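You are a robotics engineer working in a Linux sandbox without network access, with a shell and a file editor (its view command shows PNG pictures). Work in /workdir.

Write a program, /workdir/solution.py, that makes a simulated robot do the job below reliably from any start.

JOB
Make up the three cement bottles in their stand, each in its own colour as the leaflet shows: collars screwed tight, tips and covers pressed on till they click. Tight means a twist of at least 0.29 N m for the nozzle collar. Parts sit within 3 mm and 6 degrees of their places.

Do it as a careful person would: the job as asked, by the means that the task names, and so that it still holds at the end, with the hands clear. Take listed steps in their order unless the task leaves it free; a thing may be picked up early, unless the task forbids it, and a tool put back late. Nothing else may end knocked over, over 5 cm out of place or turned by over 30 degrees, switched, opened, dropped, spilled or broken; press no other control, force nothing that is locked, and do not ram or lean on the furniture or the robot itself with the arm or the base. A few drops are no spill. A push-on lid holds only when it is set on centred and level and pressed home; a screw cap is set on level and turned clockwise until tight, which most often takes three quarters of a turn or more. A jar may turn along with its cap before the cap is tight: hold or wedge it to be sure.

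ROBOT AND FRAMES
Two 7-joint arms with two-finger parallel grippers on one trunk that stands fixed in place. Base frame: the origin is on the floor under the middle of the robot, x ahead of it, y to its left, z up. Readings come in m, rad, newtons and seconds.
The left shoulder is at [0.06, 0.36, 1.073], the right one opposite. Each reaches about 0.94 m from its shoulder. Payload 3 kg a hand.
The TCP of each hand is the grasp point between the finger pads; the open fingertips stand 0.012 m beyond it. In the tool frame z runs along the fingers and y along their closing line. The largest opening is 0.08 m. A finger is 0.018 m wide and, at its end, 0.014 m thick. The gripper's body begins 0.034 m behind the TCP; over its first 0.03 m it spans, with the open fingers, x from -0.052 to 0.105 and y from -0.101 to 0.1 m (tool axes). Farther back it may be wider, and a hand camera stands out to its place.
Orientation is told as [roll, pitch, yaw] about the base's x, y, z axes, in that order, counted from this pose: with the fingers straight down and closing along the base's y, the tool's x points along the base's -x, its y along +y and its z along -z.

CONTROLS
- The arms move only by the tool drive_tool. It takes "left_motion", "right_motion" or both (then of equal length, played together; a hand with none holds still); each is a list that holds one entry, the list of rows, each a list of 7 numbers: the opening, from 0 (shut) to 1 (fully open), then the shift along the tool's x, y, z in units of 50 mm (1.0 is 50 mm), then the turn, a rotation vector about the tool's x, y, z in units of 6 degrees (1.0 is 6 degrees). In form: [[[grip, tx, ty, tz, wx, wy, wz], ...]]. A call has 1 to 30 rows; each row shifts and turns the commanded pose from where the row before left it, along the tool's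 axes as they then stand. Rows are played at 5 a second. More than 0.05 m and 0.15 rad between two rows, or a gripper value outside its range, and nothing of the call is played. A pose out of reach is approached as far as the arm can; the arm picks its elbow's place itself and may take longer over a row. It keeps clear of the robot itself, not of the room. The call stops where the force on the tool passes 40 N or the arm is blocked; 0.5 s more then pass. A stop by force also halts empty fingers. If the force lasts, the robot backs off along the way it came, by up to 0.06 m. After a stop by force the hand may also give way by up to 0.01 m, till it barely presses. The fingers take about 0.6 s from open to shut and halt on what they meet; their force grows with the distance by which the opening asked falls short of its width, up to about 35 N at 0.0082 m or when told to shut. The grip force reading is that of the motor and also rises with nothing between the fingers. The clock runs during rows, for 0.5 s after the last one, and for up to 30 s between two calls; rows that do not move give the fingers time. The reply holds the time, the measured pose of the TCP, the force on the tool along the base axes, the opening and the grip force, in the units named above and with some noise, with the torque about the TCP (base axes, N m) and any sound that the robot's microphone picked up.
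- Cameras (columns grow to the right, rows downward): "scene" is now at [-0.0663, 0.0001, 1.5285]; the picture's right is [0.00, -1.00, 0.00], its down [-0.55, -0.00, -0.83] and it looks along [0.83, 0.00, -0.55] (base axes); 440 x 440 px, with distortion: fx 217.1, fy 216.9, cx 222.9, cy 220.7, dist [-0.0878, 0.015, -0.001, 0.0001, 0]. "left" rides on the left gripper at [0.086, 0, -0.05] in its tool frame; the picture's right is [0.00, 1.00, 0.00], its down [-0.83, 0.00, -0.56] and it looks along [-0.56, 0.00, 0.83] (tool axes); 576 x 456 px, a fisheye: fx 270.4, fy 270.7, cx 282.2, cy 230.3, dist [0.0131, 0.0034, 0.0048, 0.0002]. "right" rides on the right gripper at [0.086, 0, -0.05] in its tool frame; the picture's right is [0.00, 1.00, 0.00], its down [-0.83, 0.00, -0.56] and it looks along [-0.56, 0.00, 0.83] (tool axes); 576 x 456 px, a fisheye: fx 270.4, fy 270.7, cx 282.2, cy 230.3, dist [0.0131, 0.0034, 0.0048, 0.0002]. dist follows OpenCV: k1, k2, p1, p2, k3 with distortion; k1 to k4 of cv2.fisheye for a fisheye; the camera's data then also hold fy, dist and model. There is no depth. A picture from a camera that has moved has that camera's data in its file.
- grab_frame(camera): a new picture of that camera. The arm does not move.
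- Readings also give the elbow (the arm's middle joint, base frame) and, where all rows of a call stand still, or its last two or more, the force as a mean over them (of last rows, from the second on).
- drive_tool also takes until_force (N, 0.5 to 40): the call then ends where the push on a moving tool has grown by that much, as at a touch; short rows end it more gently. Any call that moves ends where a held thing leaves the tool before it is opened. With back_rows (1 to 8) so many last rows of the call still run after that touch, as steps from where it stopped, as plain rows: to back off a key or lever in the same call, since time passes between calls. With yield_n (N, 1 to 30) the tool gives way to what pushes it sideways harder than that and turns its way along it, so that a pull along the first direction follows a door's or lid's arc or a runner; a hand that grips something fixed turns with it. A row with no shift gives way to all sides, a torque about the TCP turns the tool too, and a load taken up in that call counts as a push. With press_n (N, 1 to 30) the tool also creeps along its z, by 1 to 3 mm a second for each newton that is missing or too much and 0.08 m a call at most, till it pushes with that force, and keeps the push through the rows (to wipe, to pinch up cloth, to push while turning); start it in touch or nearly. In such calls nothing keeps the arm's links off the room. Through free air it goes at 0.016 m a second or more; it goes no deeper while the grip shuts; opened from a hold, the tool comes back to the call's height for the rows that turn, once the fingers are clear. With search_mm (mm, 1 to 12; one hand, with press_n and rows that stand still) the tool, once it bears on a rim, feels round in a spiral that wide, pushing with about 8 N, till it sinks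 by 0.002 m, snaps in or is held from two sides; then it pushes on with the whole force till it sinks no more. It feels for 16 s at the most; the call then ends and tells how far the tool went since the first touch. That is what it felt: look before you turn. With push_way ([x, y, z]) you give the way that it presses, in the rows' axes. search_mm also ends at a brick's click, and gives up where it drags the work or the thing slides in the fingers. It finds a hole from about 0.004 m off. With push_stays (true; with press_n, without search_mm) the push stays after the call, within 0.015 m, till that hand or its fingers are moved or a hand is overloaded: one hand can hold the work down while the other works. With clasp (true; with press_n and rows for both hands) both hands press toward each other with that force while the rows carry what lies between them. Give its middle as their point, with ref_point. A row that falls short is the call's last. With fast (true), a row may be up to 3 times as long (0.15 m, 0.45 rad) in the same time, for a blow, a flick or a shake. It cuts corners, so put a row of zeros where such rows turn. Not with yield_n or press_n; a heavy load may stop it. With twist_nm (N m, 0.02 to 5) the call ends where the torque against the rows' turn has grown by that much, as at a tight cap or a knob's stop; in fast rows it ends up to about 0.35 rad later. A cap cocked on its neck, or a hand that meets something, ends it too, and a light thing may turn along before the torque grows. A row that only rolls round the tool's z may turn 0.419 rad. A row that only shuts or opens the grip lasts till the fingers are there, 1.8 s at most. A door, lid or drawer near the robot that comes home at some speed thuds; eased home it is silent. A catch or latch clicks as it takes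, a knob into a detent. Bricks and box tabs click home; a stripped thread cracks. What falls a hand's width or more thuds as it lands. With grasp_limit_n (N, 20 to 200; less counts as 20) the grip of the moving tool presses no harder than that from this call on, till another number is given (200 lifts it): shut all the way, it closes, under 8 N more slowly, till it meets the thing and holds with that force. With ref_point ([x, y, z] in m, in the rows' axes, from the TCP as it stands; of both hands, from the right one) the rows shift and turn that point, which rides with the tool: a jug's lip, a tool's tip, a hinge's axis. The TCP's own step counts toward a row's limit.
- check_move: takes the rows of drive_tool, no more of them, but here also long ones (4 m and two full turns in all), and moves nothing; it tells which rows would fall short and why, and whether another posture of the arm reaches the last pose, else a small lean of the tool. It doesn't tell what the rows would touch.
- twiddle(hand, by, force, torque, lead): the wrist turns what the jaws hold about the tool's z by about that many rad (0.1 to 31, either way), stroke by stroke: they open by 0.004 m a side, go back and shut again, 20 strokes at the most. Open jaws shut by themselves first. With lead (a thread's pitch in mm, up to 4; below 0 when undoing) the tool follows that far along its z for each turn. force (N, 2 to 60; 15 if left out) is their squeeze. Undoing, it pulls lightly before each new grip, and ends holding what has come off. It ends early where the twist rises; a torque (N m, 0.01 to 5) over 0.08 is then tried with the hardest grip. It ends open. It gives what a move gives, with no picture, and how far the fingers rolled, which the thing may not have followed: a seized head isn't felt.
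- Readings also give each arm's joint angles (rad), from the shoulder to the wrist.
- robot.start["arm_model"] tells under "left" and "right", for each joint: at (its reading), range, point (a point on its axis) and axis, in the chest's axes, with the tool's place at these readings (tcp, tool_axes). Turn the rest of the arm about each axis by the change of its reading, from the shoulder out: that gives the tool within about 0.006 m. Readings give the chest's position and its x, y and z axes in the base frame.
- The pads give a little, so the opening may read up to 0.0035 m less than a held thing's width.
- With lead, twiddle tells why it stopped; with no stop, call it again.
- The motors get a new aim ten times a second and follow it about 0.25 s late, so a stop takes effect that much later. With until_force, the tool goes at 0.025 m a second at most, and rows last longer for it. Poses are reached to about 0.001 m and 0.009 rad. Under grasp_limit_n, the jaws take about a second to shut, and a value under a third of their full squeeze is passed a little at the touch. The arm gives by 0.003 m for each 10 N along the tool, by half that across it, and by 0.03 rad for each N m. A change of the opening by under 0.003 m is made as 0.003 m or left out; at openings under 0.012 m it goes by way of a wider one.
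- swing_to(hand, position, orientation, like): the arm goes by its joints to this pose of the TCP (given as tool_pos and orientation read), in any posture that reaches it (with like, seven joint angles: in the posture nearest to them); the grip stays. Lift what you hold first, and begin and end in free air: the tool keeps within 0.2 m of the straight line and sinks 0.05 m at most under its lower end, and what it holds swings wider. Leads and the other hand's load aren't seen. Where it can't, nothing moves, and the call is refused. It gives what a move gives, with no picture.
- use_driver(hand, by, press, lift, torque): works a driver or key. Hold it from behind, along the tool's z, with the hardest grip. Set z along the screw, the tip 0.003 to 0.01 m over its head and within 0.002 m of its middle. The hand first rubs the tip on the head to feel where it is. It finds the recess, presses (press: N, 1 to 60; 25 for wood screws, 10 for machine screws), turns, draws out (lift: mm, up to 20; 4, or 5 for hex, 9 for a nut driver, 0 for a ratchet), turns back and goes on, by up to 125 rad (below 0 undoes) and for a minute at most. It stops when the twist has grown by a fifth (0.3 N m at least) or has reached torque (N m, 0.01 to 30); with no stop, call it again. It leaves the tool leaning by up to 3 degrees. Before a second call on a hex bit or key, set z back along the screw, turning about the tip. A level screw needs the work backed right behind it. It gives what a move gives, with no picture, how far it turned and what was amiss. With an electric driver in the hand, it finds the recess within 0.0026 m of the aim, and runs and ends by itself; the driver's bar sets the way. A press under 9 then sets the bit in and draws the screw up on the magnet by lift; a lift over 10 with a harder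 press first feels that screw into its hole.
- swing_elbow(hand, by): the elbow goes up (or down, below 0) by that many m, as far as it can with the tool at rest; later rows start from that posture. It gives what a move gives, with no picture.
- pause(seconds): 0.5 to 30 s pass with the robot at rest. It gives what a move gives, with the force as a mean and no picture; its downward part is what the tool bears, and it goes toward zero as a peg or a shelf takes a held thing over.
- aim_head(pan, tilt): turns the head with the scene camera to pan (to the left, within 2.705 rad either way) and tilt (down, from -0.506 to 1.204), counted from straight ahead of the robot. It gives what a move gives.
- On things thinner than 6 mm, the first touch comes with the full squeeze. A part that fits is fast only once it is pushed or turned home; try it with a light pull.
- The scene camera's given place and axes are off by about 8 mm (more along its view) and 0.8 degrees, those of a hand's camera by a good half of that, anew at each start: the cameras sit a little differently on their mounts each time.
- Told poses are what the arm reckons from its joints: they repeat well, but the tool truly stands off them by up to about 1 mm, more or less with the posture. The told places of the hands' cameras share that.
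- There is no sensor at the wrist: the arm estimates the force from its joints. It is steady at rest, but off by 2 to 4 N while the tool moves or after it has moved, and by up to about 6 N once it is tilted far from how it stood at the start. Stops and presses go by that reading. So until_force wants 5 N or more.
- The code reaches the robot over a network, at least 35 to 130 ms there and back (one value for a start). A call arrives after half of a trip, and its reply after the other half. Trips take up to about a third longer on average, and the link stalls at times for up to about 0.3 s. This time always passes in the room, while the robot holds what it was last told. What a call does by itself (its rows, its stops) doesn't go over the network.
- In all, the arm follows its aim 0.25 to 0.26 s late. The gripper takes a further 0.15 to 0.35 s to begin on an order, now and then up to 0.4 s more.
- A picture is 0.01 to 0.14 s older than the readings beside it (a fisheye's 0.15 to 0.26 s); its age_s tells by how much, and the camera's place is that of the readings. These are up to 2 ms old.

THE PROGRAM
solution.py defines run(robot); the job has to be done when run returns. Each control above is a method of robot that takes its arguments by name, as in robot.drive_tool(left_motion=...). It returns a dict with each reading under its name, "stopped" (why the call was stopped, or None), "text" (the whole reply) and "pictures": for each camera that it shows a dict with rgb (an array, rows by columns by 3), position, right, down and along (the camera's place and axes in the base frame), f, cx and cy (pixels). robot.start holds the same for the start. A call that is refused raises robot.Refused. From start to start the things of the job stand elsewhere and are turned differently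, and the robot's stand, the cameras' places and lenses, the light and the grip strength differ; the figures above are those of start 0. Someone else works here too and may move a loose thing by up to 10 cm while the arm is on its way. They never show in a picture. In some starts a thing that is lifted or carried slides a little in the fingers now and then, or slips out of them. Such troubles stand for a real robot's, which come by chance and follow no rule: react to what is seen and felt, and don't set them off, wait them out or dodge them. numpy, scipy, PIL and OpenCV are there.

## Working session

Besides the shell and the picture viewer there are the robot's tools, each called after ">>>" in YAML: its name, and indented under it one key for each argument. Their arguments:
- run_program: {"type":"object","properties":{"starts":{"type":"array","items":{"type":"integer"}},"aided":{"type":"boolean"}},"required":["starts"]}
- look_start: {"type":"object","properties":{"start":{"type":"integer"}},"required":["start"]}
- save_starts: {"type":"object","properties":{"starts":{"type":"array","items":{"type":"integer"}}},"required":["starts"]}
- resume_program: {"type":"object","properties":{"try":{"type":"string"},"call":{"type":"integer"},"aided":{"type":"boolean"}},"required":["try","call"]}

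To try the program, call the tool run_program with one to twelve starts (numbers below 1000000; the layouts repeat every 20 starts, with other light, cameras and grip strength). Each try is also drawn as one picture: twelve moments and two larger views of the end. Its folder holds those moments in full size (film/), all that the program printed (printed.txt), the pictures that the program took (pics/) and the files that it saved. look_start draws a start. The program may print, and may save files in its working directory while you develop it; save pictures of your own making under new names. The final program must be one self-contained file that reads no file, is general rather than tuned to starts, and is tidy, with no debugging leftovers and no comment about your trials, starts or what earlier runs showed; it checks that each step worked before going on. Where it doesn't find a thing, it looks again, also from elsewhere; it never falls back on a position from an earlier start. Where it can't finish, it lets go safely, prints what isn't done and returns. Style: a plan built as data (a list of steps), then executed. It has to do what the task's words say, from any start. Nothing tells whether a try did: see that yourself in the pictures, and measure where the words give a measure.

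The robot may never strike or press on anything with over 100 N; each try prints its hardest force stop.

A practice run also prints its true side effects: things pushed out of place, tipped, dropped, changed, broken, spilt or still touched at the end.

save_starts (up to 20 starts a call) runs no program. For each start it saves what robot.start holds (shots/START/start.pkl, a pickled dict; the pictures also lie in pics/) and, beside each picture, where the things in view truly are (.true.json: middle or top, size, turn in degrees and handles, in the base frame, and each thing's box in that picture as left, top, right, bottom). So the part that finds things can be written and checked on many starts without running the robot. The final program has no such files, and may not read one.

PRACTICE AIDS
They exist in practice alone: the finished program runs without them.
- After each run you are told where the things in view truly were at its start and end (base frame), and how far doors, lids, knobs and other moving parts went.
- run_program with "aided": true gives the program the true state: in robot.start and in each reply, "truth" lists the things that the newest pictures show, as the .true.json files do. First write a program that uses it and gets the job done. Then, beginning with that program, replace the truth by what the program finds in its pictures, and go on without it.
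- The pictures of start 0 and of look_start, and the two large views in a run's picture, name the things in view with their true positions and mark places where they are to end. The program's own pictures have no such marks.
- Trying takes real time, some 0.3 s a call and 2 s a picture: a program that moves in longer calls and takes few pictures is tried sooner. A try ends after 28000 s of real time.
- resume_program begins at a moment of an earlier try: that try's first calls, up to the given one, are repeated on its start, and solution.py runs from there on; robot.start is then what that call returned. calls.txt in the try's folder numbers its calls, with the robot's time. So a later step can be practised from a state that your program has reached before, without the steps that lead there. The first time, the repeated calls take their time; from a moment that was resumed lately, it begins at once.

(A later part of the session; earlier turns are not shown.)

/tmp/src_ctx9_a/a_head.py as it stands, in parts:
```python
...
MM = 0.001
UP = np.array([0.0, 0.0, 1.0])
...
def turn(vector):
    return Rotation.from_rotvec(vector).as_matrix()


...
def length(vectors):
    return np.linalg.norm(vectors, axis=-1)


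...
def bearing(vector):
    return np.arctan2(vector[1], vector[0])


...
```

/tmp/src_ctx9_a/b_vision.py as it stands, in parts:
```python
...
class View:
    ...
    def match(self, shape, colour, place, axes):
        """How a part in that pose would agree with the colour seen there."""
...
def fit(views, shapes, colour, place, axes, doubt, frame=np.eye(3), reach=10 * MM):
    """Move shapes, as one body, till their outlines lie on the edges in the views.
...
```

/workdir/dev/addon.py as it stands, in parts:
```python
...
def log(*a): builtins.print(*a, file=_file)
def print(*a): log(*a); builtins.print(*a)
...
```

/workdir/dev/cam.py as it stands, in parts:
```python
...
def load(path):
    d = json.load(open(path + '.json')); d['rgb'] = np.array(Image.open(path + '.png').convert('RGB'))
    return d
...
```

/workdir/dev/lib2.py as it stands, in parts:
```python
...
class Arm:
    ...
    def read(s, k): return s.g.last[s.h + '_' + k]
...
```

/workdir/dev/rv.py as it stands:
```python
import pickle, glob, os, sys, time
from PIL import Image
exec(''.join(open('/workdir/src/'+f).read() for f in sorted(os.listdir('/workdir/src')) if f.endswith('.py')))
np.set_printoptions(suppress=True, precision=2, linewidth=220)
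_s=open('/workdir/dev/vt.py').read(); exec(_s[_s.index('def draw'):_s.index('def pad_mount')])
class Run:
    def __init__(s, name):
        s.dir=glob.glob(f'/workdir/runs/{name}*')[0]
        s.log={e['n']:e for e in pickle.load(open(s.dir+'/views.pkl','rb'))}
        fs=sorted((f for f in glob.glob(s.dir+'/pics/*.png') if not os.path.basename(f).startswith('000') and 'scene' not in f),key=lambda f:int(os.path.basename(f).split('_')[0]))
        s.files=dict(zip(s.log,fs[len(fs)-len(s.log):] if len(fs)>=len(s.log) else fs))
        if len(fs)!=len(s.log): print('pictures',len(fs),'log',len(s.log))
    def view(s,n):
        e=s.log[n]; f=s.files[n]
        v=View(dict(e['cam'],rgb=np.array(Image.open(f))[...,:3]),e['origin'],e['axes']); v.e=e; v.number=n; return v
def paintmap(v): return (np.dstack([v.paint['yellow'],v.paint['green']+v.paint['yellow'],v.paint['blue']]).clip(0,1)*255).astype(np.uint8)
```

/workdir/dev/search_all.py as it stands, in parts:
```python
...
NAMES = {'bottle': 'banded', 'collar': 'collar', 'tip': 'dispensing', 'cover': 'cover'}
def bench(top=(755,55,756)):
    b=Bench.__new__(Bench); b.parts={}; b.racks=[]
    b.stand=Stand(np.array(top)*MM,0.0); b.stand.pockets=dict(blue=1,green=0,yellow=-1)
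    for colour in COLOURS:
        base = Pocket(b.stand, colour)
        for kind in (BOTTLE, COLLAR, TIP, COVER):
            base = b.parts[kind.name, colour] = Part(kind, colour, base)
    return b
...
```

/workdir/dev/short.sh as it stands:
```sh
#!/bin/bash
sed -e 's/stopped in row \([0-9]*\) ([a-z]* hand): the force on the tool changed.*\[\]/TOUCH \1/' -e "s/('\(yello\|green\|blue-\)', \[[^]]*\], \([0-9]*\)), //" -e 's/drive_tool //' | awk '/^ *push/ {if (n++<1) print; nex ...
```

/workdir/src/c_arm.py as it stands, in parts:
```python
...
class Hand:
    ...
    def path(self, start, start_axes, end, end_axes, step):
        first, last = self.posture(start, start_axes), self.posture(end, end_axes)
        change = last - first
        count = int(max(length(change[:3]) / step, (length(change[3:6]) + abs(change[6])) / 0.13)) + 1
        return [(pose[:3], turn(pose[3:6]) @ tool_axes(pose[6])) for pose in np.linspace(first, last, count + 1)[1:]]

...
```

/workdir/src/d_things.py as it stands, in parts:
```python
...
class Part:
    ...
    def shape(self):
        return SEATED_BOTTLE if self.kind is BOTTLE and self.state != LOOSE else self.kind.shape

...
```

```bash
cd /workdir; python3 - <<'E'
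import pickle,numpy as np
for s in (30,37,24):
    L=pickle.load(open(f'runs/045_start{s}/views.pkl','rb'))
    last=None
    for v in L:
        st=[(tuple(t['centre']),t['yaw'],t.get('size')) for t in v['truth'] if t['name']=='bottle stand']
        b=[(t['name'][:3],tuple(t['centre'][:2])) for t in v['truth'] if 'banded' in t['name'] and abs(t['centre'][0]-0.757)<0.006 and abs(t['centre'][2]-0.772)<0.002]
        if st and (st[0][:2])!=last: print(s,v['n'],st,b); last=st[0][:2]
    print(s,'end',L[-1]['n'],b)
E
grep -v found runs/045_start37/log.txt | dev/short.sh | sed -n '/== .*yellow tip on/,/== .*blue cover/p' | head -70
```

```text
30 9 [((0.755, 0.055, 0.742), -90.0, [0.224, 0.068, 0.028])] []
30 425 [((0.756, 0.055, 0.742), -90.0, [0.224, 0.068, 0.028])] [('blu', (0.756, 0.13)), ('gre', (0.756, 0.055)), ('yel', (0.756, -0.021))]
30 608 [((0.756, 0.054, 0.742), -90.0, [0.224, 0.068, 0.028])] [('blu', (0.757, 0.13)), ('gre', (0.756, 0.054)), ('yel', (0.757, -0.021))]
30 702 [((0.757, 0.054, 0.742), -90.0, [0.224, 0.068, 0.028])] [('blu', (0.757, 0.13)), ('gre', (0.757, 0.054)), ('yel', (0.757, -0.021))]
30 780 [((0.758, 0.054, 0.742), -90.0, [0.224, 0.068, 0.028])] [('blu', (0.757, 0.13)), ('gre', (0.757, 0.054)), ('yel', (0.758, -0.021))]
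30 1387 [((0.757, 0.054, 0.742), -90.0, [0.224, 0.068, 0.028])] [('blu', (0.758, 0.129)), ('gre', (0.758, 0.054)), ('yel', (0.758, -0.021))]
30 end 1608 [('blu', (0.758, 0.129)), ('gre', (0.758, 0.054)), ('yel', (0.757, -0.021))]
37 9 [((0.755, 0.055, 0.742), -90.0, [0.224, 0.068, 0.028])] []
37 448 [((0.756, 0.055, 0.742), -90.0, [0.224, 0.068, 0.028])] [('blu', (0.756, 0.13)), ('gre', (0.756, 0.054)), ('yel', (0.756, -0.021))]
37 487 [((0.756, 0.054, 0.742), -90.0, [0.224, 0.068, 0.028])] [('blu', (0.757, 0.129)), ('gre', (0.756, 0.055)), ('yel', (0.756, -0.021))]
37 611 [((0.757, 0.054, 0.742), -90.0, [0.224, 0.068, 0.028])] [('blu', (0.757, 0.129)), ('gre', (0.757, 0.055)), ('yel', (0.757, -0.021))]
37 end 1728 [('blu', (0.757, 0.129)), ('gre', (0.757, 0.053)), ('yel', (0.757, -0.02))]
24 9 [((0.755, 0.055, 0.742), -90.0, [0.224, 0.068, 0.028])] []
24 332 [((0.756, 0.055, 0.742), -90.0, [0.224, 0.068, 0.028])] [('blu', (0.756, 0.13)), ('gre', (0.756, 0.055)), ('yel', (0.755, -0.021))]
24 475 [((0.756, 0.054, 0.742), -90.0, [0.224, 0.068, 0.028])] [('blu', (0.756, 0.129)), ('gre', (0.755, 0.054)), ('yel', (0.755, -0.021))]
24 532 [((0.756, 0.055, 0.742), -90.0, [0.224, 0.068, 0.028])] [('blu', (0.756, 0.129)), ('gre', (0.755, 0.054)), ('yel', (0.755, -0.02))]
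24 563 [((0.756, 0.054, 0.742), -90.0, [0.224, 0.068, 0.028])] [('blu', (0.756, 0.129)), ('gre', (0.755, 0.054)), ('yel', (0.755, -0.021))]
24 763 [((0.757, 0.054, 0.742), -90.0, [0.224, 0.068, 0.028])] [('blu', (0.757, 0.128)), ('gre', (0.757, 0.055)), ('yel', (0.757, -0.02))]
24 end 1460 [('blu', (0.757, 0.128)), ('gre', (0.757, 0.054)), ('yel', (0.756, -0.02))]
== #1155 t=1465 real 2246 cpu 75: press the yellow tip on
   grasp yellow tip right cost 1.14 yaw -45 lean 23 cam -0.39 bend 0.40 open 32 askew 0.00 cpu 1.0
   #1166 yellow tip ok [ 750.3 -185.4  736.1] moved 0.5 m 0.96 sh 0.94 err [ 0.2 -0.3  0.5] tilt 0.6/0 yaw -90.0
   grasp yellow tip right cost 1.13 yaw -45 lean 23 cam -0.39 bend 0.40 open 32 askew 0.00 cpu 1.0
   #1193 yellow collar ok [758.8 -21.1 799.8] moved 2.2 m 0.95 sh 0.94 err [ 0.6  0.8 -0.5] tilt 0.9/0 yaw -66.0
   #1193 load True d [ 3.4 -0.1  8.1] rot [-0.2 -0.   0.1] m 0.26 sh 0.58 w 10.9 | prior err [-0.4 -0.5 -0.4] tilt 0.3/0 yaw -15.0 | fit err [-0.3 -0.6 -9.3] tilt 0.4/0 yaw -15.0
      push 1 at [ 0.7 -1.  -0.4] F [-0.7  0.  -1.5] [('nozzl', [0.758, -0.022], 0), ('dispe', [0.759, -0.022], 0)]
   #1308 release yellow tip at [633.7  56.3 747.5] yaw -30 lean 22 w 10.9 bend 0.47 q [0.9, 0.9, -0.2, 1.6, -0.3, 0.5, 1.6] err [ 0.  -0.7 -9.1] tilt 0.1/1 yaw -75.0
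press the yellow tip on: the yellow tip finds no way on to the yellow collar
== #1311 t=1645 real 2678 cpu 80: back off
== #1312 t=1646 real 2680 cpu 80: press the yellow tip on
   #1328 search cpu 0.4
   grasp yellow tip left cost 1.11 yaw 45 lean 23 cam -0.39 bend 0.39 open 32 askew 0.00 cpu 2.3
   #1338 yellow tip ok [635.4  55.9 727.6] moved 2.3 m 0.97 sh 0.94 err [ 0.2  0.8 -0. ] tilt 0.6/0 yaw -75.0
   grasp yellow tip left cost 1.10 yaw 45 lean 23 cam -0.39 bend 0.39 open 32 askew 0.00 cpu 2.7
   #1363 yellow collar ok [757.6 -21.1 799.7] moved 1.2 m 0.97 sh 0.95 err [-0.5 -0.1 -0.5] tilt 0.4/0 yaw -66.0
   #1363 load False d [ 0.3 -0.2  0.7] rot [ 0.2  0.  -0.1] m 0.53 sh 0.86 w 10.9 | prior err [ 0.4 -0.2 -0.9] tilt 0.3/0 yaw -150.0 | fit err [ 0.3 -0.4 -1.7] tilt 0.3/0 yaw -150.0
      push 1 at [-0.2 -0.3 -0.1] F [1.1 0.4 1. ] [('nozzl', [0.757, -0.021], 0), ('dispe', [0.757, -0.021], 0)]
   #1379  ['heard: snap']
      push 15 at [-0.2 -0.8 -7. ] F [ 0.6  0.4 11.4] [('nozzl', [0.757, -0.022], 0), ('dispe', [0.757, -0.022], 0)]
   #1380 release yellow tip at [755.4 -21.1 838.9] yaw -30 lean 23 w 10.9 bend 0.41 q [0.5, 0.9, -0.0, 1.4, 0.1, 0.4, -0.1] err [-0.1  0.1 -0.9] tilt 0.5/0 yaw -150.0
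   #1389 yellow tip ok [756.7 -21.1 823.6] moved 0.8 m 0.85 sh 0.91 err [-0.1 -0.1  0. ] tilt 0.7/1 yaw -150.0
== #1389 t=1742 real 2907 cpu 89: press the blue cover on
```

```bash
cd /workdir; grep -v found runs/045_start33/log.txt | dev/short.sh | sed -n '/== .*blue tip on/,/== .*blue cover/p' | grep -v -e TOUCH -e 'search cpu' | head -90; cat shots/0/pics/000_scene.true.json 2>/dev/null | head -c 1500
```

```text
== #813 t=964 real 1541 cpu 50: press the blue tip on
   grasp blue tip right cost 1.23 yaw 90 lean 23 cam -0.39 bend 0.58 open 32 askew 0.00 cpu 0.4
   #833 blue tip ok [ 750.3 -234.1  735.4] moved 2.8 m 0.99 sh 0.93 err [ 0.2  0.5 -0.2] tilt 1.3/0 yaw -90.0
   grasp blue tip right cost 1.11 yaw 90 lean 23 cam -0.39 bend 0.58 open 32 askew 0.00 cpu 0.4
DROP blue tip from 86
press the blue tip on: the blue tip is not between the fingers
== #850 t=1012 real 1594 cpu 52: back off
== #852 t=1015 real 1596 cpu 52: press the blue tip on
   #873 examine blue tip True [ 783.9 -237.4  734.3] dir -0 err [-0.1 -0.4  0.3] tilt 90.0/90 yaw -88.0
   grasp blue tip right cost 0.07 yaw 0 lean 0 cam 0.00 bend 0.78 open 18 askew 0.00 cpu 1.1
   #903 release blue tip at [639.5  48.2 742.6] yaw 120 lean 0 w 10.5 bend 0.72 q [0.7, 1.0, -0.1, 1.5, 0.1, 0.7, -1.5] err [ 0.1 -1.1  2.2] tilt 90.1/92 yaw 30.0
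   #940 examine blue tip True [635.5  54.2 734.2] dir 120 err [0.5 0.2 0.2] tilt 90.0/90 yaw 30.0
   grasp blue tip right cost 3.37 yaw -60 lean 28 cam -0.47 bend 0.75 open 32 askew 0.00 cpu 0.2
   #969 release blue tip at [633.   60.7 744.1] yaw 120 lean 53 w 10.5 bend 0.67 q [0.8, 1.2, 0.1, 1.0, -0.9, 1.4, -0.8] err [0.  0.  0.6] tilt 8.6/9 yaw -135.0
   grasp blue tip right cost 1.09 yaw -30 lean 23 cam -0.39 bend 0.45 open 32 askew 0.00 cpu 2.1
   #1005 blue tip ok [637.3  53.6 728.1] moved 1.3 m 0.98 sh 1.00 err [ 0.2 -0.3  0.5] tilt 0.5/0 yaw -135.0
   grasp blue tip right cost 1.09 yaw -30 lean 23 cam -0.39 bend 0.45 open 32 askew 0.00 cpu 2.0
   #1031 blue collar ok [757.9 130.5 799.8] moved 1.2 m 0.96 sh 0.99 err [ 0.8  0.4 -0.5] tilt 0.5/0 yaw -149.0
   #1031 load False d [0.  0.  0.1] rot [ 0.1  0.  -0.1] m 0.57 sh 0.86 w 10.9 | prior err [-0.2  0.4 -1. ] tilt 0.0/0 yaw -75.0 | fit err [-0.3  0.5 -1.1] tilt 0.2/0 yaw -75.0
      push 1 at [-0.1 -0.2 -0.7] F [-0.8 -0.3  3.8] [('nozzl', [0.757, 0.13], 1), ('dispe', [0.757, 0.131], 0)]
   #1047  ['heard: snap']
      push 15 at [-0.5 -0.6 -7.5] F [-0.4 -0.2 13.6] [('nozzl', [0.757, 0.13], 0), ('dispe', [0.757, 0.13], 1)]
   #1048 release blue tip at [756.9 129.6 838.1] yaw 30 lean 23 w 10.9 bend 0.61 q [0.6, 1.1, 0.0, 1.0, -0.1, 0.6, 0.2] err [ 0.6 -0.  -1.4] tilt 0.5/1 yaw -75.0
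   #1057 blue tip ok [758.3 130.1 823.6] moved 2.0 m 0.87 sh 0.94 err [ 1.2  0.1 -0. ] tilt 0.4/0 yaw -75.0
== #1057 t=1272 real 1908 cpu 68: press the green tip on
   grasp green tip right cost 1.08 yaw 75 lean 23 cam -0.39 bend 0.45 open 32 askew 0.00 cpu 0.8
   #1069 green tip ok [ 750.4 -284.2  735.6] moved 2.7 m 0.93 sh 0.87 err [0.3 0.5 0. ] tilt 1.1/0 yaw -90.0
   grasp green tip right cost 1.11 yaw 90 lean 23 cam -0.39 bend 0.60 open 32 askew 0.01 cpu 0.8
   #1087 stopped in row 4 (right hand): the held thing left the tool; the commanded pose is now the ['heard: thud']
press the green tip on: the green tip is not between the fingers
== #1087 t=1308 real 1963 cpu 71: back off
== #1089 t=1311 real 1969 cpu 71: press the green tip on
   #1106 examine green tip True [ 758.4 -214.1  741. ] dir -81 err [ 0.4 -0.1 -1. ] tilt 90.0/93 yaw -171.0
   grasp green tip right cost 3.58 yaw 99 lean 28 cam -0.47 bend 0.67 open 32 askew 0.00 cpu 0.2
   #1136 release green tip at [632.5  61.8 743.2] yaw 120 lean 54 w 10.5 bend 0.67 q [1.0, 1.3, -0.3, 1.0, -0.6, 1.3, -0.9] err [ 0.9 -1.7 -1.2] tilt 8.2/11 yaw -89.0
   grasp green tip right cost 1.09 yaw -30 lean 23 cam -0.39 bend 0.45 open 32 askew 0.00 cpu 2.2
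   #1172 green tip ok [636.3  56.3 727.9] moved 1.1 m 0.97 sh 0.99 err [ 0.2 -0.6  0.3] tilt 0.4/0 yaw -89.0
   grasp green tip right cost 1.08 yaw -30 lean 23 cam -0.39 bend 0.45 open 32 askew 0.00 cpu 1.8
   #1193 green collar ok [757.2  54.  800.5] moved 1.0 m 0.95 sh 0.91 err [ 0.1 -0.   0.3] tilt 0.4/0 yaw -105.0
   #1193 load False d [-0.3 -0.1 -0.7] rot [ 0.5 -0.  -0.2] m 0.35 sh 0.66 w 10.9 | prior err [ 1.5  0.2 -0.5] tilt 0.4/1 yaw -55.0 | fit err [1.5 0.3 0.3] tilt 0.4/1 yaw -55.0
      push 1 at [ 0.1  0.3 -0.3] F [ 1.1 -0.5  3.7] [('nozzl', [0.756, 0.055], 1), ('dispe', [0.756, 0.055], 1)]
   #1209  ['heard: snap']
      push 15 at [-0.7  0.2 -7.7] F [ 1.2 -0.1 12.2] [('nozzl', [0.756, 0.055], 1), ('dispe', [0.755, 0.055], 1)]
   #1210 release green tip at [755.5  54.1 838.5] yaw -0 lean 23 w 10.9 bend 0.53 q [0.5, 1.0, 0.0, 1.3, -0.4, 0.6, 0.8] err [ 0.8 -0.9 -0.9] tilt 0.7/1 yaw -55.0
   #1219 green tip ok [757.   54.1 824. ] moved 1.9 m 0.88 sh 0.90 err [-0.1 -0.7 -0.6] tilt 0.7/1 yaw -55.0
== #1219 t=1464 real 2210 cpu 82: press the yellow tip on
   grasp yellow tip right cost 1.13 yaw -45 lean 23 cam -0.39 bend 0.40 open 32 askew 0.00 cpu 1.0
   #1230 yellow tip ok [ 750.7 -185.9  735.7] moved 1.1 m 0.96 sh 0.95 err [ 0.6 -0.8  0.1] tilt 0.5/0 yaw -92.0
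   grasp yellow tip right cost 1.22 yaw -45 lean 23 cam -0.39 bend 0.40 open 32 askew 0.00 cpu 0.8
   #1247 stopped in row 1 (right hand): the held thing left the tool; the commanded pose is now the ['heard: thud']
press the yellow tip on: the yellow tip is not between the fingers
== #1247 t=1496 real 2250 cpu 84: back off
== #1249 t=1498 real 2253 cpu 84: press the yellow tip on
   #1267 examine yellow tip False [ 732.  -119.   732.7] dir 140 err [ 82.  -53.   -1.3] tilt 90.0/90 yaw -135.0
   #1273 examine yellow tip True [651.1 -66.1 733. ] dir 134 err [ 1.1 -0.1 -1. ] tilt 90.0/90 yaw -135.0
   grasp yellow tip right cost 3.37 yaw -46 lean 28 cam -0.47 bend 0.36 open 32 askew 0.00 cpu 0.2
   #1304 stopped in row 2 (right hand): the held thing left the tool; the commanded pose is now the []
press the yellow tip on: the yellow tip is not between the fingers
== #1304 t=1562 real 2337 cpu 90: back off
== #1306 t=1565 real 2339 cpu 90: press the yellow tip on
   #1340 examine yellow tip True [646.9  36.2 735.3] dir -59 err [-0.1 -0.8  1.3] tilt 90.0/90 yaw 35.0
   grasp yellow tip left cost 0.30 yaw -60 lean 0 cam 0.00 bend 0.60 open 19 askew 0.02 cpu 2.9
   #1368 release yellow tip at [641.8  61.7 741.5] yaw -120 lean 0 w 10.9 bend 0.58 q [0.5, 0.8, -0.1, 1.7, 0.1, 0.6, -1.7] err [ 0.2 -0.   2.1] tilt 89.8/90 yaw -29.0
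   #1392 examine yellow tip True [634.6  55.6 734.3] dir -120 err [ 0.6 -0.4  0.3] tilt 90.0/90 yaw -30.0
   grasp yellow tip left cost 3.38 yaw 60 lean 28 cam -0.47 bend 0.54 open 32 askew 0.00 cpu 0.2
   #1422 release yellow tip at [632.9  48.  763. ] yaw -120 lean 53 w 2.3 bend 0.50 q [0.7, 0.9, 0.0, 1.5, -1.0, 1.2, -0.7] err [ 1.7  2.3 19.6] tilt 8.7/1 yaw -132.0
   grasp yellow tip right cost 1.13 yaw -30 lean 23 cam -0.39 bend 0.45 open 32 askew 0.00 cpu 2.6
   #1452 yellow tip ok [636.9  53.7 727.7] moved 1.6 m 0.96 sh 0.98 err [ 0.7 -1.2  0.1] tilt 0.9/0 yaw -132.0
   grasp yellow tip right cost 1.12 yaw -30 lean 23 cam -0.39 bend 0.45 open 32 askew 0.00 cpu 2.9
   #1478 yellow collar ok [758.5 -21.3 799.7] moved 1.5 m 0.96 sh 0.96 err [ 1.2 -0.4 -0.5] tilt 1.1/0 yaw -142.0
   #1478 load False d [-0.5 -0.  -1.3] rot [ 0.3  0.  -0.1] m 0.53 sh 0.73 w 10.9 | prior err [ 1.2  0.1 -1.2] tilt 0.3/0 yaw -89.0 | fit err [1.2 0.1 0.2] tilt 0.1/0 yaw -89.0
      push 1 at [-0.   0.2 -0.5] F [1.1 0.5 4.2] [('nozzl', [0.757, -0.021], 0), ('dispe', [0.757, -0.021], 0)]
   #1490  ['heard: snap']
      push 15 at [-0.5 -0.2 -7.7] F [ 0.6  0.8 13.8] [('nozzl', [0.757, -0.021], 0), ('dispe', [0.757, -0.021], 1)]
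   #1491 release yellow tip at [756.1 -21.8 837.5] yaw 15 lean 23 w 10.9 bend 0.37 q [0.5, 0.9, -0.1, 1.5, -0.1, 0.4, 0.3] err [ 0.5 -0.4 -1.7] tilt 0.7/1 yaw -89.0
   #1500 yellow tip ok [757.9 -21.5 823.6] moved 1.9 m 0.85 sh 0.94 err [ 0.7 -0.4 -0. ] tilt 0.5/0 yaw -89.0
== #1500 t=1815 real 2784 cpu 110: press the blue cover on
{"time_s": 0.0, "things": [{"name": "blue-banded bottle", "centre": [0.72, 0.385, 0.766], "size": [0.042, 0.042, 0.076], "yaw": -90.0, "tilt": 0, "foot_top_z": [0.728, 0.804], "box": [143, 254, 154, 270]}, {"name": "green-banded bottle", "centre": [0.81, 0.33, 0.766], "size": [0.042, 0.042, 0.076], "yaw": -90.0, "tilt": 0, "foot_top_z": [0.728, 0.804], "box": [158, 243, 167, 258]}, {"name": "yellow-banded bottle", "centre": [0.81, 0.435, 0.766], "size": [0.042, 0.042, 0.076], "yaw": -90.0, "tilt": 0, "foot_top_z": [0.728, 0.804], "box": [139, 243, 149, 257]}, {"name": "nozzle collar", "centre": [0.83, -0.305, 0.743], "size": [0.026, 0.026, 0.03], "yaw": -90.0, "tilt": 0, "foot_top_z": [0.728, 0.758]}, {"name": "dispensing tip", "centre": [0.75, -0.235, 0.752], "size": [0.012, 0.012, 0.033], "yaw": -90.0, "tilt": 0, "foot_top_z": [0.736, 0.769]}, {"name": "tip cover", "centre": [0.68, -0.285, 0.75], "size": [0.013, 0.013, 0.028], "yaw": -90.0, "tilt": 0, "foot_top_z": [0.736, 0.764]}, {"name": "nozzle collar", "centre": [0.83, -0.185, 0.743], "size": [0.026, 0.026, 0.03], "yaw": -90.0, "tilt": 0, "foot_top_z": [0.728, 0.758]}, {"name": "dispensing tip", "centre": [0.75, -0.285, 0.752], "size": [0.012, 0.012, 0.033], "yaw": -90.0, "tilt": 0, "foot_top_z": [0.736, 0.769]}, {"name": "tip cover", "centre": [0.68, -0.235, 0.75], "size": [0.013, 0.013, 0.028], "yaw": -90.0, "tilt": 0, "foot_top_z": [0.736, 0.764]}, {"name": "nozzle collar", "centre":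 [0.83, -0.245, 0.743], "size": [
```

```bash
cd /workdir; grep -H 'load True' runs/03[3-9]*/log.txt runs/04*/log.txt | sed 's/runs\///; s/\/log.txt: */ /' | cut -c1-230 | tail -60; grep -c 'load False' runs/04*/log.txt | awk -F: '{s+=$2} END {print s}'
```

```text
037_start35 #243 load True d [-0.7  0.2 -1.8] rot [-4.1  0.   1.6] m 0.40 sh 0.91 w 26.0 | prior err [-0.5  1.  -2.1] tilt 0.4/6 yaw -150.0 | fit err [-0.1  0.2 -0.2] tilt 4.8/6 yaw -150.0
037_start35 #523 load True d [ 0.  -0.1 -2.1] rot [ 2.2 -0.   0. ] m 0.71 sh 0.94 w 25.2 | prior err [-0.5 -1.  -2. ] tilt 0.5/4 yaw -75.0 | fit err [-0.7 -0.6  0.1] tilt 2.7/4 yaw -75.0
037_start35 #1124 load True d [-0.8 -0.2 -1.8] rot [ 0.3 -0.  -0.1] m 0.36 sh 0.68 w 11.1 | prior err [-0.3  0.1 -2.5] tilt 0.1/1 yaw 104.0 | fit err [-0.3  0.  -0.6] tilt 0.2/1 yaw 104.0
037_start36 #898 load True d [-0.7  0.1 -1.7] rot [ 0.1  0.  -0.1] m 0.63 sh 0.81 w 10.6 | prior err [-1.2 -0.3 -1.9] tilt 0.1/1 yaw -120.0 | fit err [-1.3 -0.2 -0.1] tilt 0.3/1 yaw -120.0
037_start37 #231 load True d [-0.7  0.3 -1.7] rot [-4.2  0.   1.7] m 0.59 sh 0.95 w 25.7 | prior err [-0.6  0.4 -2.1] tilt 0.4/5 yaw -150.0 | fit err [-0.2 -0.4 -0.3] tilt 4.3/5 yaw -150.0
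037_start37 #371 load True d [-0.6  0.  -2.1] rot [-2.8  0.   0.8] m 0.39 sh 0.82 w 25.7 | prior err [ 1.2  1.4 -2.8] tilt 0.2/4 yaw -30.0 | fit err [ 1.5  0.7 -0.7] tilt 3.1/4 yaw -30.0
037_start37 #506 load True d [ 0.   0.2 -1.3] rot [-2.9  0.  -0.1] m 0.58 sh 0.91 w 25.7 | prior err [ 0.4  0.1 -2.2] tilt 0.3/3 yaw -60.0 | fit err [ 0.7 -0.4 -1. ] tilt 2.7/3 yaw -60.0
037_start37 #1104 load True d [-0.6 -0.2 -1.5] rot [ 0.8  0.  -0.3] m 0.18 sh 0.52 w 10.6 | prior err [-0.4 -0.4 -1.5] tilt 0.3/1 yaw -117.0 | fit err [-0.4 -0.4  0.2] tilt 0.8/1 yaw -117.0
037_start38 #364 load True d [-0.5 -0.4 -1.6] rot [ 3.4 -0.  -1. ] m 0.51 sh 0.91 w 25.5 | prior err [ 0.2 -0.4 -1.5] tilt 0.3/4 yaw -30.0 | fit err [-0.   0.1  0.2] tilt 3.2/4 yaw -30.0
037_start38 #891 load True d [0.4 0.4 0.8] rot [-3.1 -0.   1.3] m 0.74 sh 0.90 w 11.1 | prior err [-0.   0.9  1.4] tilt 0.2/3 yaw -147.0 | fit err [0.3 0.4 0.4] tilt 3.4/3 yaw -147.0
037_start39 #227 load True d [-0.6 -0.  -1.5] rot [-1.6  0.   0.6] m 0.57 sh 0.90 w 25.7 | prior err [-0.  -0.1 -2.3] tilt 0.1/3 yaw -150.0 | fit err [ 0.2 -0.5 -0.7] tilt 1.7/3 yaw -150.0
037_start39 #366 load True d [-0.1 -0.4 -0.3] rot [ 3.5 -0.  -0.9] m 0.41 sh 0.85 w 25.6 | prior err [ 0.6 -0.3 -1.1] tilt 0.3/7 yaw -46.0 | fit err [ 0.3  0.2 -0.8] tilt 3.4/7 yaw -46.0
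037_start39 #502 load True d [ 0.   0.1 -1.5] rot [-2.5  0.  -0. ] m 0.65 sh 0.94 w 25.7 | prior err [-0.6  0.4 -2.3] tilt 0.1/3 yaw -60.0 | fit err [-0.3 -0.1 -0.8] tilt 2.5/3 yaw -60.0
040_start28 #286 load True d [-0.7  0.1 -1.8] rot [-2.4  0.   1. ] m 0.69 sh 0.96 w 25.8 | prior err [-0.5  0.6 -2.9] tilt 0.3/3 yaw -150.0 | fit err [-0.2  0.1 -1. ] tilt 2.4/3 yaw -150.0
040_start28 #604 load True d [-0.4  0.2 -1.8] rot [-2.7  0.   0.7] m 0.69 sh 0.96 w 25.8 | prior err [-0.9  0.8 -2.7] tilt 0.2/3 yaw -120.0 | fit err [-0.7  0.3 -0.9] tilt 2.6/3 yaw -120.0
040_start28 #1118 load True d [-0.7  0.1 -1.7] rot [-1.2 -0.   0.5] m 0.81 sh 0.89 w 11.0 | prior err [-0.4 -0.  -2.4] tilt 0.1/2 yaw 165.0 | fit err [-0.2 -0.3 -0.6] tilt 1.2/2 yaw 165.0
040_start29 #1121 load True d [-0.7  0.1 -1.6] rot [-2.  -0.   0.8] m 0.74 sh 0.87 w 11.1 | prior err [ 0.7  0.1 -1.8] tilt 0.1/2 yaw -105.0 | fit err [ 0.9 -0.3 -0.1] tilt 2.0/2 yaw -105.0
040_start30 #313 load True d [-0.7 -0.3 -1.6] rot [ 3.   0.  -1.2] m 0.69 sh 0.93 w 25.7 | prior err [ 0.5 -0.9 -1.7] tilt 0.2/4 yaw -150.0 | fit err [ 0.3 -0.4  0. ] tilt 3.4/4 yaw -150.0
040_start30 #454 load True d [-0.4 -0.3 -1.4] rot [ 2.5 -0.  -0.7] m 0.44 sh 0.79 w 25.7 | prior err [ 0.3 -0.3 -2.4] tilt 0.2/3 yaw -30.0 | fit err [ 0.2  0.1 -0.9] tilt 2.4/3 yaw -30.0
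040_start31 #512 load True d [-0.4 -0.2 -1.5] rot [ 1.3  0.  -0.3] m 0.56 sh 0.89 w 25.5 | prior err [ 0.8  0.4 -2.4] tilt 0.2/2 yaw -30.0 | fit err [ 0.7  0.5 -0.8] tilt 1.5/2 yaw -30.0
040_start32 #275 load True d [-0.8  0.1 -2.1] rot [-3.1  0.   1.2] m 0.67 sh 0.93 w 25.8 | prior err [-0.2  0.2 -2.4] tilt 0.1/4 yaw -150.0 | fit err [ 0.1 -0.4 -0.2] tilt 3.2/4 yaw -150.0
040_start32 #439 load True d [-0.5  0.  -1.8] rot [-3.1 -0.   0.8] m 0.48 sh 0.84 w 25.8 | prior err [ 0.   0.9 -2.2] tilt 0.4/4 yaw -30.0 | fit err [ 0.4  0.2 -0.4] tilt 3.3/4 yaw -30.0
040_start32 #582 load True d [ 0.  -0.7 -1.9] rot [ 4.6 -0.   0.1] m 0.66 sh 0.95 w 26.0 | prior err [ 1.2 -0.8 -2.5] tilt 0.4/5 yaw -60.0 | fit err [ 0.9 -0.4 -0.6] tilt 4.2/5 yaw -60.0
040_start33 #261 load True d [-0.6  0.2 -1.4] rot [-2.2  0.   0.9] m 0.62 sh 0.94 w 25.7 | prior err [ 0.9  0.4 -1.2] tilt 0.3/3 yaw -150.0 | fit err [1.1 0.  0.3] tilt 2.5/3 yaw -150.0
040_start34 #80 load True d [-1.6 -0.3  1.4] rot [0.5 0.3 0. ] m 0.72 sh 0.97 w 41.3 | prior err [-0.8  1.3  1.4] tilt 0.3/1 yaw -105.0 | fit err [0.9 0.8 0. ] tilt 0.9/1 yaw -105.0
040_start34 #168 load True d [-1.2  0.   1.4] rot [0.1 0.1 0. ] m 0.76 sh 0.93 w 41.3 | prior err [-0.5  0.4  1. ] tilt 0.3/0 yaw -90.0 | fit err [ 0.6 -0.2 -0.4] tilt 0.1/0 yaw -90.0
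040_start34 #219 load True d [-0.1 -0.1  1.7] rot [0.2 0.6 0. ] m 0.72 sh 0.95 w 41.3 | prior err [0.2 0.8 1. ] tilt 0.1/0 yaw -120.0 | fit err [ 0.6  0.6 -0.7] tilt 0.7/0 yaw -120.0
040_start34 #509 load True d [-0.4  0.2 -1.6] rot [-1.7 -0.   0.5] m 0.38 sh 0.90 w 25.4 | prior err [ 0.6 -0.1 -1.7] tilt 0.3/2 yaw -30.0 | fit err [ 0.7 -0.4  0. ] tilt 1.9/2 yaw -30.0
040_start34 #650 load True d [ 0.   0.3 -1.4] rot [-3.3  0.  -0.1] m 0.58 sh 0.91 w 25.1 | prior err [ 0.1 -0.5 -0.9] tilt 0.3/4 yaw -75.0 | fit err [ 0.4 -1.   0.5] tilt 3.0/4 yaw -75.0
040_start35 #306 load True d [-0.8 -0.2 -1.8] rot [ 1.   0.  -0.4] m 0.55 sh 0.92 w 25.7 | prior err [ 0.4  0.  -1.7] tilt 0.1/2 yaw -149.0 | fit err [0.3 0.1 0.2] tilt 1.2/2 yaw -149.0
040_start35 #1133 load True d [-0.6  0.1 -1.4] rot [-2.4  0.   1. ] m 0.38 sh 0.74 w 11.2 | prior err [-0.6  0.  -1.4] tilt 0.2/3 yaw -44.0 | fit err [-0.6 -0.6  0.1] tilt 2.7/3 yaw -44.0
040_start35 #1486 load True d [ 1.  -0.1  2.1] rot [ 0.1  0.  -0.1] m 0.40 sh 0.87 w 12.6 | prior err [-0.   0.4 -0.3] tilt 0.3/2 yaw -120.0 | fit err [ 0.   0.3 -2.6] tilt 0.4/2 yaw -120.0
040_start36 #312 load True d [-0.3  0.5 -1.2] rot [-3.3  0.   0.8] m 0.65 sh 0.94 w 25.8 | prior err [-0.7  1.1 -1.8] tilt 0.2/4 yaw 0.0 | fit err [-0.5  0.8 -0.7] tilt 3.2/4 yaw 0.0
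040_start36 #454 load True d [-0.4  0.5 -1.7] rot [-3.3  0.   0.8] m 0.57 sh 0.87 w 25.8 | prior err [-0.8  1.1 -2.9] tilt 0.4/4 yaw -30.0 | fit err [-0.6  0.8 -1.1] tilt 3.0/4 yaw -30.0
040_start36 #1117 load True d [-0.6  0.4 -1.4] rot [-2.3 -0.   1. ] m 0.71 sh 0.89 w 11.1 | prior err [-1.  1. -2.] tilt 0.1/3 yaw 39.0 | fit err [-0.7  0.7 -0.5] tilt 2.4/3 yaw 39.0
040_start36 #1243 load True d [0.7 0.1 1.6] rot [ 0.2 -0.  -0.1] m 0.53 sh 0.86 w 10.9 | prior err [-1.1  0.2 -0.6] tilt 0.1/1 yaw -150.0 | fit err [-1.2  0.3 -2.3] tilt 0.1/1 yaw -150.0
040_start37 #1512 load True d [-0.4  0.  -1.7] rot [-2.6  0.   0.6] m 0.41 sh 0.89 w 25.7 | prior err [-0.2  0.3 -1.8] tilt 0.1/4 yaw -150.0 | fit err [ 0.2 -0.2 -0.1] tilt 2.7/4 yaw -150.0
040_start38 #450 load True d [-0.6  0.2 -2.4] rot [-0.3 -0.   0.1] m 0.51 sh 0.87 w 24.8 | prior err [-0.8 -0.2 -1.7] tilt 0.3/1 yaw -45.0 | fit err [-0.8 -0.2  0.8] tilt 0.5/1 yaw -45.0
040_start38 #582 load True d [ 0.   0.2 -2.5] rot [-1.3  0.  -0. ] m 0.53 sh 0.94 w 24.8 | prior err [ 0.2 -0.3 -1.6] tilt 0.1/1 yaw -75.0 | fit err [ 0.3 -0.4  0.8] tilt 1.3/1 yaw -75.0
040_start38 #1191 load True d [-0.7  0.1 -1.7] rot [-1.5 -0.   0.6] m 0.69 sh 0.89 w 10.7 | prior err [-0.1  0.9 -0.9] tilt 0.1/2 yaw 136.0 | fit err [0.1 0.6 0.9] tilt 1.8/2 yaw 136.0
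040_start39 #469 load True d [-0.4 -0.1 -1.6] rot [-1.7 -0.   0.5] m 0.37 sh 0.82 w 25.7 | prior err [-0.1  0.7 -2.1] tilt 0.1/3 yaw -30.0 | fit err [ 0.2  0.2 -0.4] tilt 1.6/3 yaw -30.0
044_start20 #454 load True d [-0.5  0.6 -1.9] rot [-2.8 -0.   0.8] m 0.42 sh 0.91 w 25.5 | prior err [-0.2 -0.3 -1.8] tilt 0.2/2 yaw -30.0 | fit err [-0.1 -0.5  0.1] tilt 2.7/2 yaw -30.0
044_start21 #224 load True d [ 0.6  0.2 -1.6] rot [-0.1 -0.2 -0. ] m 0.69 sh 0.98 w 41.2 | prior err [-0.4 -0.2 -0.8] tilt 0.2/1 yaw -90.0 | fit err [-0.9  0.3  0.7] tilt 0.2/1 yaw -90.0
044_start24 #431 load True d [-0.4  0.1 -1.7] rot [-2.2 -0.   0.6] m 0.51 sh 0.90 w 25.6 | prior err [ 0.9  0.2 -1. ] tilt 0.2/3 yaw -31.0 | fit err [ 1.1 -0.2  0.7] tilt 2.1/3 yaw -31.0
044_start25 #444 load True d [-0.5  0.2 -1.9] rot [-2.3  0.   0.6] m 0.48 sh 0.89 w 25.8 | prior err [ 0.1  0.6 -3.2] tilt 0.1/3 yaw -30.0 | fit err [ 0.3  0.3 -1.3] tilt 2.3/3 yaw -30.0
045_start21 #231 load True d [-0.7  0.1 -1.6] rot [-2.5 -0.   1. ] m 0.70 sh 0.97 w 25.8 | prior err [ 0.2  0.9 -2.3] tilt 0.4/3 yaw -150.0 | fit err [ 0.5  0.4 -0.6] tilt 2.7/3 yaw -150.0
045_start21 #517 load True d [-0.  -0.2 -2.9] rot [ 3.3 -0.  -0. ] m 0.80 sh 0.97 w 25.8 | prior err [-0.3 -0.8 -3.6] tilt 0.1/4 yaw -30.0 | fit err [-0.6 -0.2 -0.8] tilt 3.3/4 yaw -30.0
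045_start24 #120 load True d [-1.4 -0.   0.9] rot [-0.1 -0.1  0. ] m 0.72 sh 0.96 w 40.9 | prior err [-0.7  1.6  0.6] tilt 0.1/0 yaw -91.0 | fit err [ 0.2  0.6 -0.2] tilt 0.2/0 yaw -91.0
045_start24 #1126 load True d [-0.8 -0.2 -1.8] rot [ 1.8  0.  -0.8] m 0.60 sh 0.83 w 11.1 | prior err [-0.3 -0.3 -1. ] tilt 0.2/2 yaw -137.0 | fit err [-0.3  0.   0.9] tilt 1.8/2 yaw -137.0
045_start25 #357 load True d [-0.5 -0.4 -2. ] rot [ 4.  0. -1.] m 0.59 sh 0.87 w 25.8 | prior err [-0.7 -1.1 -2.7] tilt 0.1/5 yaw -30.0 | fit err [-1.  -0.6 -0.6] tilt 4.1/5 yaw -30.0
045_start25 #496 load True d [-0.   0.2 -1.7] rot [-2.8  0.  -0. ] m 0.73 sh 0.95 w 25.8 | prior err [-0.9 -0.  -2.1] tilt 0.2/3 yaw -60.0 | fit err [-0.7 -0.4 -0.4] tilt 2.9/3 yaw -60.0
045_start30 #234 load True d [-0.7  0.3 -1.8] rot [-2.  -0.   0.8] m 0.56 sh 0.93 w 25.4 | prior err [ 1.2  0.9 -2. ] tilt 0.2/2 yaw -150.0 | fit err [ 1.3  0.7 -0.1] tilt 2.3/2 yaw -150.0
045_start30 #379 load True d [-0.7 -0.2 -2.4] rot [ 2.5  0.  -0.7] m 0.36 sh 0.79 w 25.7 | prior err [-0.3 -0.6 -3.2] tilt 0.1/4 yaw -31.0 | fit err [-0.5 -0.2 -0.7] tilt 2.6/4 yaw -31.0
045_start30 #521 load True d [ 0.  -0.3 -1. ] rot [ 2.9 -0.   0. ] m 0.66 sh 0.94 w 25.1 | prior err [-0.3 -0.8 -1.2] tilt 0.2/4 yaw -75.0 | fit err [-0.5 -0.4 -0.3] tilt 3.2/4 yaw -75.0
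045_start30 #1185 load True d [-0.6 -0.3 -1.5] rot [ 0.5 -0.  -0.2] m 0.34 sh 0.60 w 10.8 | prior err [ 1.   0.5 -2.2] tilt 0.3/6 yaw 135.0 | fit err [ 1.1  0.4 -0.6] tilt 0.6/6 yaw 135.0
045_start37 #178 load True d [-0.1 -0.1  3.6] rot [-0.1 -0.2  0. ] m 0.68 sh 0.95 w 40.6 | prior err [-0.7  0.4  3.8] tilt 0.1/0 yaw -122.0 | fit err [-0.8  0.2  0.2] tilt 0.1/0 yaw -122.0
045_start37 #241 load True d [-0.8 -0.  -2. ] rot [-1.2 -0.   0.5] m 0.66 sh 0.98 w 25.4 | prior err [ 0.6  0.4 -2.8] tilt 0.1/2 yaw -150.0 | fit err [ 0.8  0.1 -0.6] tilt 1.4/2 yaw -150.0
045_start37 #527 load True d [ 0.  -0.4 -1.1] rot [ 2.9 -0.   0. ] m 0.57 sh 0.90 w 25.7 | prior err [ 0.5 -0.  -1.8] tilt 0.1/3 yaw -75.0 | fit err [ 0.4  0.3 -0.7] tilt 3.1/3 yaw -75.0
045_start37 #1193 load True d [ 3.4 -0.1  8.1] rot [-0.2 -0.   0.1] m 0.26 sh 0.58 w 10.9 | prior err [-0.4 -0.5 -0.4] tilt 0.3/0 yaw -15.0 | fit err [-0.3 -0.6 -9.3] tilt 0.4/0 yaw -15.0
045_start37 #1423 load True d [ 1.1 -0.1  2.3] rot [ 0.2 -0.  -0.1] m 0.67 sh 0.96 w 12.2 | prior err [0.9 0.1 2.4] tilt 0.1/2 yaw -150.0 | fit err [ 0.9  0.1 -0.2] tilt 0.3/2 yaw -150.0
187
```

```bash
cd /workdir; ls dev; ls runs/045_start37/pics | head -5; ls runs/045_start37/pics | wc -l; sed -n 1,30p dev/search_all.py | cut -c1-220
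```

```text
addon.py
ba.pkl
ba.py
cam.py
cling_head.py
ed.py
job0.py
kin.py
lib0.py
lib1.py
lib2.py
misgrip.py
mont.py
one_colour.py
pad1.py
pad2.py
pad3.py
part1.py
part2.py
part3.py
plan_test.py
pushes.py
rv.py
search_all.py
short.sh
slides.py
vt.py
x_cling.py
x_cling2.py
x_drop.py
x_drop2.py
x_drop3.py
x_drop4.py
x_post.py
x_short.py
000_left.json
000_left.png
000_right.json
000_right.png
000_scene.json
360
exec(open('/workdir/dev/rv.py').read())
NAMES = {'bottle': 'banded', 'collar': 'collar', 'tip': 'dispensing', 'cover': 'cover'}
def bench(top=(755,55,756)):
    b=Bench.__new__(Bench); b.parts={}; b.racks=[]
    b.stand=Stand(np.array(top)*MM,0.0); b.stand.pockets=dict(blue=1,green=0,yellow=-1)
    for colour in COLOURS:
        base = Pocket(b.stand, colour)
        for kind in (BOTTLE, COLLAR, TIP, COVER):
            base = b.parts[kind.name, colour] = Part(kind, colour, base)
    return b
if __name__=='__main__':
  for name in sys.argv[1:]:
    r=Run(name); ns=sorted(r.log)
    for z in (750,760):
        b=bench((755,55,z)); t=time.time()
        pr=[l for l in open(r.dir+'/printed.txt') if 'search cpu' in l][:2]
        for l in pr:
            n=int(l.split()[0][1:]); i=ns.index(n); views=[r.view(ns[i-1]),r.view(n)]
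            b.search(views,[p for p in b.parts.values() if p.foot is None])
        tr=[t for i in ns[:12] for t in r.log[i]['truth']]
        out=[]
        for p in b.parts.values():
            if p.foot is None: out.append(f'{p} LOST'); continue
            e=min(length(np.array(t['centre'])-p.at(p.shape.height/2)) for t in tr if NAMES[p.kind.name] in t['name'])
            if e>7*MM or p.lean>0.1: out.append(f'{p} err {e/MM:.0f} lean {p.lean:.1f}')
        print(name,z,out,round(time.time()-t,1))
```

```bash
cd /workdir; cat dev/rv.py | cut -c1-200; cat > /tmp/loadfit.py <<'E'
exec(open('/workdir/dev/search_all.py').read().split("if __name__")[0])
import glob,os
from multiprocessing import Pool
def one(name):
    r=Run(name); out=[]
    for l in open(r.dir+'/log.txt'):
        if ' load ' not in l: continue
        n=int(l.split()[0][1:]); e=r.log[n]; v=r.view(n); b=bench()
        c,k=e['load'][0].split(); part=b.parts[k,c]
        known=e['place']+e['tool']@e['load'][1]; ka=e['tool']@e['load'][2]
        frame=turn(UP*bearing(e['tool'][:,1]))
        foot,axes,m=fit([v],[part.shape],part.colour,known,ka,[0.5*MM,part.kind.sway*20*MM,3*MM,part.kind.sway,0.05,0.05],frame)
        if length(foot-known)>1.5*MM or length(axes[:,2]-ka[:,2])>0.05:
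            tr=[np.array(t['centre']) for t in e['truth'] if NAMES[k] in t['name']]
            err=lambda f,a: min(length(f+a[:,2]*part.shape.height/2-t) for t in tr)/MM
            a,bb=v.match(part.shape,c,known,ka),v.match(part.shape,c,foot,axes)
            out.append(f"{name} {n} {k:6} err {err(known,ka):.1f}->{err(foot,axes):.1f} overlap {a.overlap:.3f}->{bb.overlap:.3f} d {bb.overlap-a.overlap:+.3f} shown d {bb.shown-a.shown:+.3f} m {m:.2f}")
    return out
names=[os.path.basename(d) for p in ('037','038','040','045') for d in sorted(glob.glob(f'/workdir/runs/{p}_*')) if os.path.exists(d+'/views.pkl') and os.path.exists(d+'/log.txt')]
with Pool(4) as p:
    for o in p.map(one,names):
        for l in o: print(l)
E
python3 /tmp/loadfit.py 2>&1 | sort -k10 -g | awk '{print}' | (head -22; echo ...; tail -5)
```

```text
import pickle, glob, os, sys, time
from PIL import Image
exec(''.join(open('/workdir/src/'+f).read() for f in sorted(os.listdir('/workdir/src')) if f.endswith('.py')))
np.set_printoptions(suppress=True, precision=2, linewidth=220)
_s=open('/workdir/dev/vt.py').read(); exec(_s[_s.index('def draw'):_s.index('def pad_mount')])
class Run:
    def __init__(s, name):
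        s.dir=glob.glob(f'/workdir/runs/{name}*')[0]
        s.log={e['n']:e for e in pickle.load(open(s.dir+'/views.pkl','rb'))}
        fs=sorted((f for f in glob.glob(s.dir+'/pics/*.png') if not os.path.basename(f).startswith('000') and 'scene' not in f),key=lambda f:int(os.path.basename(f).split('_')[0]))
        s.files=dict(zip(s.log,fs[len(fs)-len(s.log):] if len(fs)>=len(s.log) else fs))
        if len(fs)!=len(s.log): print('pictures',len(fs),'log',len(s.log))
    def view(s,n):
        e=s.log[n]; f=s.files[n]
        v=View(dict(e['cam'],rgb=np.array(Image.open(f))[...,:3]),e['origin'],e['axes']); v.e=e; v.number=n; return v
def paintmap(v): return (np.dstack([v.paint['yellow'],v.paint['green']+v.paint['yellow'],v.paint['blue']]).clip(0,1)*255).astype(np.uint8)
037_start28 222 collar err 3.0->0.9 overlap 0.797->0.932 d +0.136 shown d +0.077 m 0.71
037_start28 364 collar err 2.4->1.3 overlap 0.782->0.804 d +0.022 shown d +0.009 m 0.39
037_start28 500 collar err 3.1->1.2 overlap 0.869->0.924 d +0.055 shown d +0.023 m 0.79
037_start29 1162 tip    err 2.1->0.4 overlap 0.820->0.854 d +0.034 shown d +0.015 m 0.72
037_start29 223 bottle err 1.1->1.1 overlap 0.742->0.938 d +0.196 shown d +0.114 m 0.77
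037_start29 286 collar err 2.4->1.3 overlap 0.820->0.914 d +0.094 shown d +0.054 m 0.73
037_start29 424 collar err 1.4->0.3 overlap 0.826->0.840 d +0.014 shown d +0.007 m 0.53
037_start30 274 collar err 2.3->0.7 overlap 0.808->0.901 d +0.093 shown d +0.052 m 0.74
037_start30 99 bottle err 1.5->1.3 overlap 0.749->0.900 d +0.151 shown d +0.021 m 0.70
037_start31 216 collar err 2.4->0.6 overlap 0.811->0.931 d +0.120 shown d +0.068 m 0.71
037_start31 355 collar err 4.0->1.0 overlap 0.732->0.882 d +0.150 shown d +0.089 m 0.47
037_start32 219 collar err 2.8->1.7 overlap 0.803->0.909 d +0.106 shown d +0.059 m 0.64
037_start32 363 collar err 3.1->1.7 overlap 0.797->0.871 d +0.074 shown d +0.043 m 0.48
037_start33 371 collar err 2.2->0.8 overlap 0.801->0.817 d +0.016 shown d +0.009 m 0.39
037_start33 517 collar err 2.3->1.0 overlap 0.846->0.865 d +0.019 shown d +0.007 m 0.41
037_start34 228 collar err 4.7->2.5 overlap 0.746->0.928 d +0.183 shown d +0.114 m 0.70
037_start34 366 collar err 2.8->1.3 overlap 0.800->0.848 d +0.048 shown d +0.024 m 0.34
037_start35 1124 tip    err 2.5->0.6 overlap 0.679->0.678 d -0.002 shown d -0.004 m 0.36
037_start35 243 collar err 2.4->0.3 overlap 0.783->0.890 d +0.107 shown d +0.061 m 0.40
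037_start35 523 collar err 2.2->0.9 overlap 0.859->0.907 d +0.048 shown d +0.018 m 0.71
037_start36 898 tip    err 2.3->1.3 overlap 0.787->0.811 d +0.025 shown d +0.011 m 0.63
037_start37 1104 tip    err 1.6->0.6 overlap 0.505->0.514 d +0.009 shown d +0.006 m 0.18
...
045_start37 1193 tip    err 0.8->9.3 overlap 0.601->0.516 d -0.086 shown d -0.034 m 0.26
045_start37 1423 cover  err 2.5->0.9 overlap 0.798->0.937 d +0.139 shown d +0.090 m 0.67
045_start37 178 bottle err 3.9->0.8 overlap 0.638->0.938 d +0.299 shown d +0.216 m 0.68
045_start37 241 collar err 2.9->1.0 overlap 0.783->0.931 d +0.148 shown d +0.089 m 0.66
045_start37 527 collar err 1.9->0.9 overlap 0.842->0.853 d +0.011 shown d +0.003 m 0.57
```

```bash
cd /workdir; python3 /tmp/loadfit.py > /tmp/lf.txt 2>&1; wc -l /tmp/lf.txt; sort -g -k9,9 /tmp/lf.txt | head -12
```

```text
73 /tmp/lf.txt
045_start37 1193 tip    err 0.8->9.3 overlap 0.601->0.516 d -0.086 shown d -0.034 m 0.26
040_start35 1486 cover  err 0.5->2.6 overlap 0.868->0.852 d -0.016 shown d -0.006 m 0.40
040_start36 1243 tip    err 1.2->2.6 overlap 0.860->0.843 d -0.016 shown d -0.007 m 0.53
037_start35 1124 tip    err 2.5->0.6 overlap 0.679->0.678 d -0.002 shown d -0.004 m 0.36
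040_start34 168 bottle err 1.2->0.7 overlap 0.879->0.887 d +0.008 shown d +0.017 m 0.76
037_start37 1104 tip    err 1.6->0.6 overlap 0.505->0.514 d +0.009 shown d +0.006 m 0.18
045_start30 1185 tip    err 2.5->1.3 overlap 0.592->0.600 d +0.009 shown d +0.001 m 0.34
045_start37 527 collar err 1.9->0.9 overlap 0.842->0.853 d +0.011 shown d +0.003 m 0.57
037_start29 424 collar err 1.4->0.3 overlap 0.826->0.840 d +0.014 shown d +0.007 m 0.53
037_start33 371 collar err 2.2->0.8 overlap 0.801->0.817 d +0.016 shown d +0.009 m 0.39
037_start33 517 collar err 2.3->1.0 overlap 0.846->0.865 d +0.019 shown d +0.007 m 0.41
037_start28 364 collar err 2.4->1.3 overlap 0.782->0.804 d +0.022 shown d +0.009 m 0.39
```

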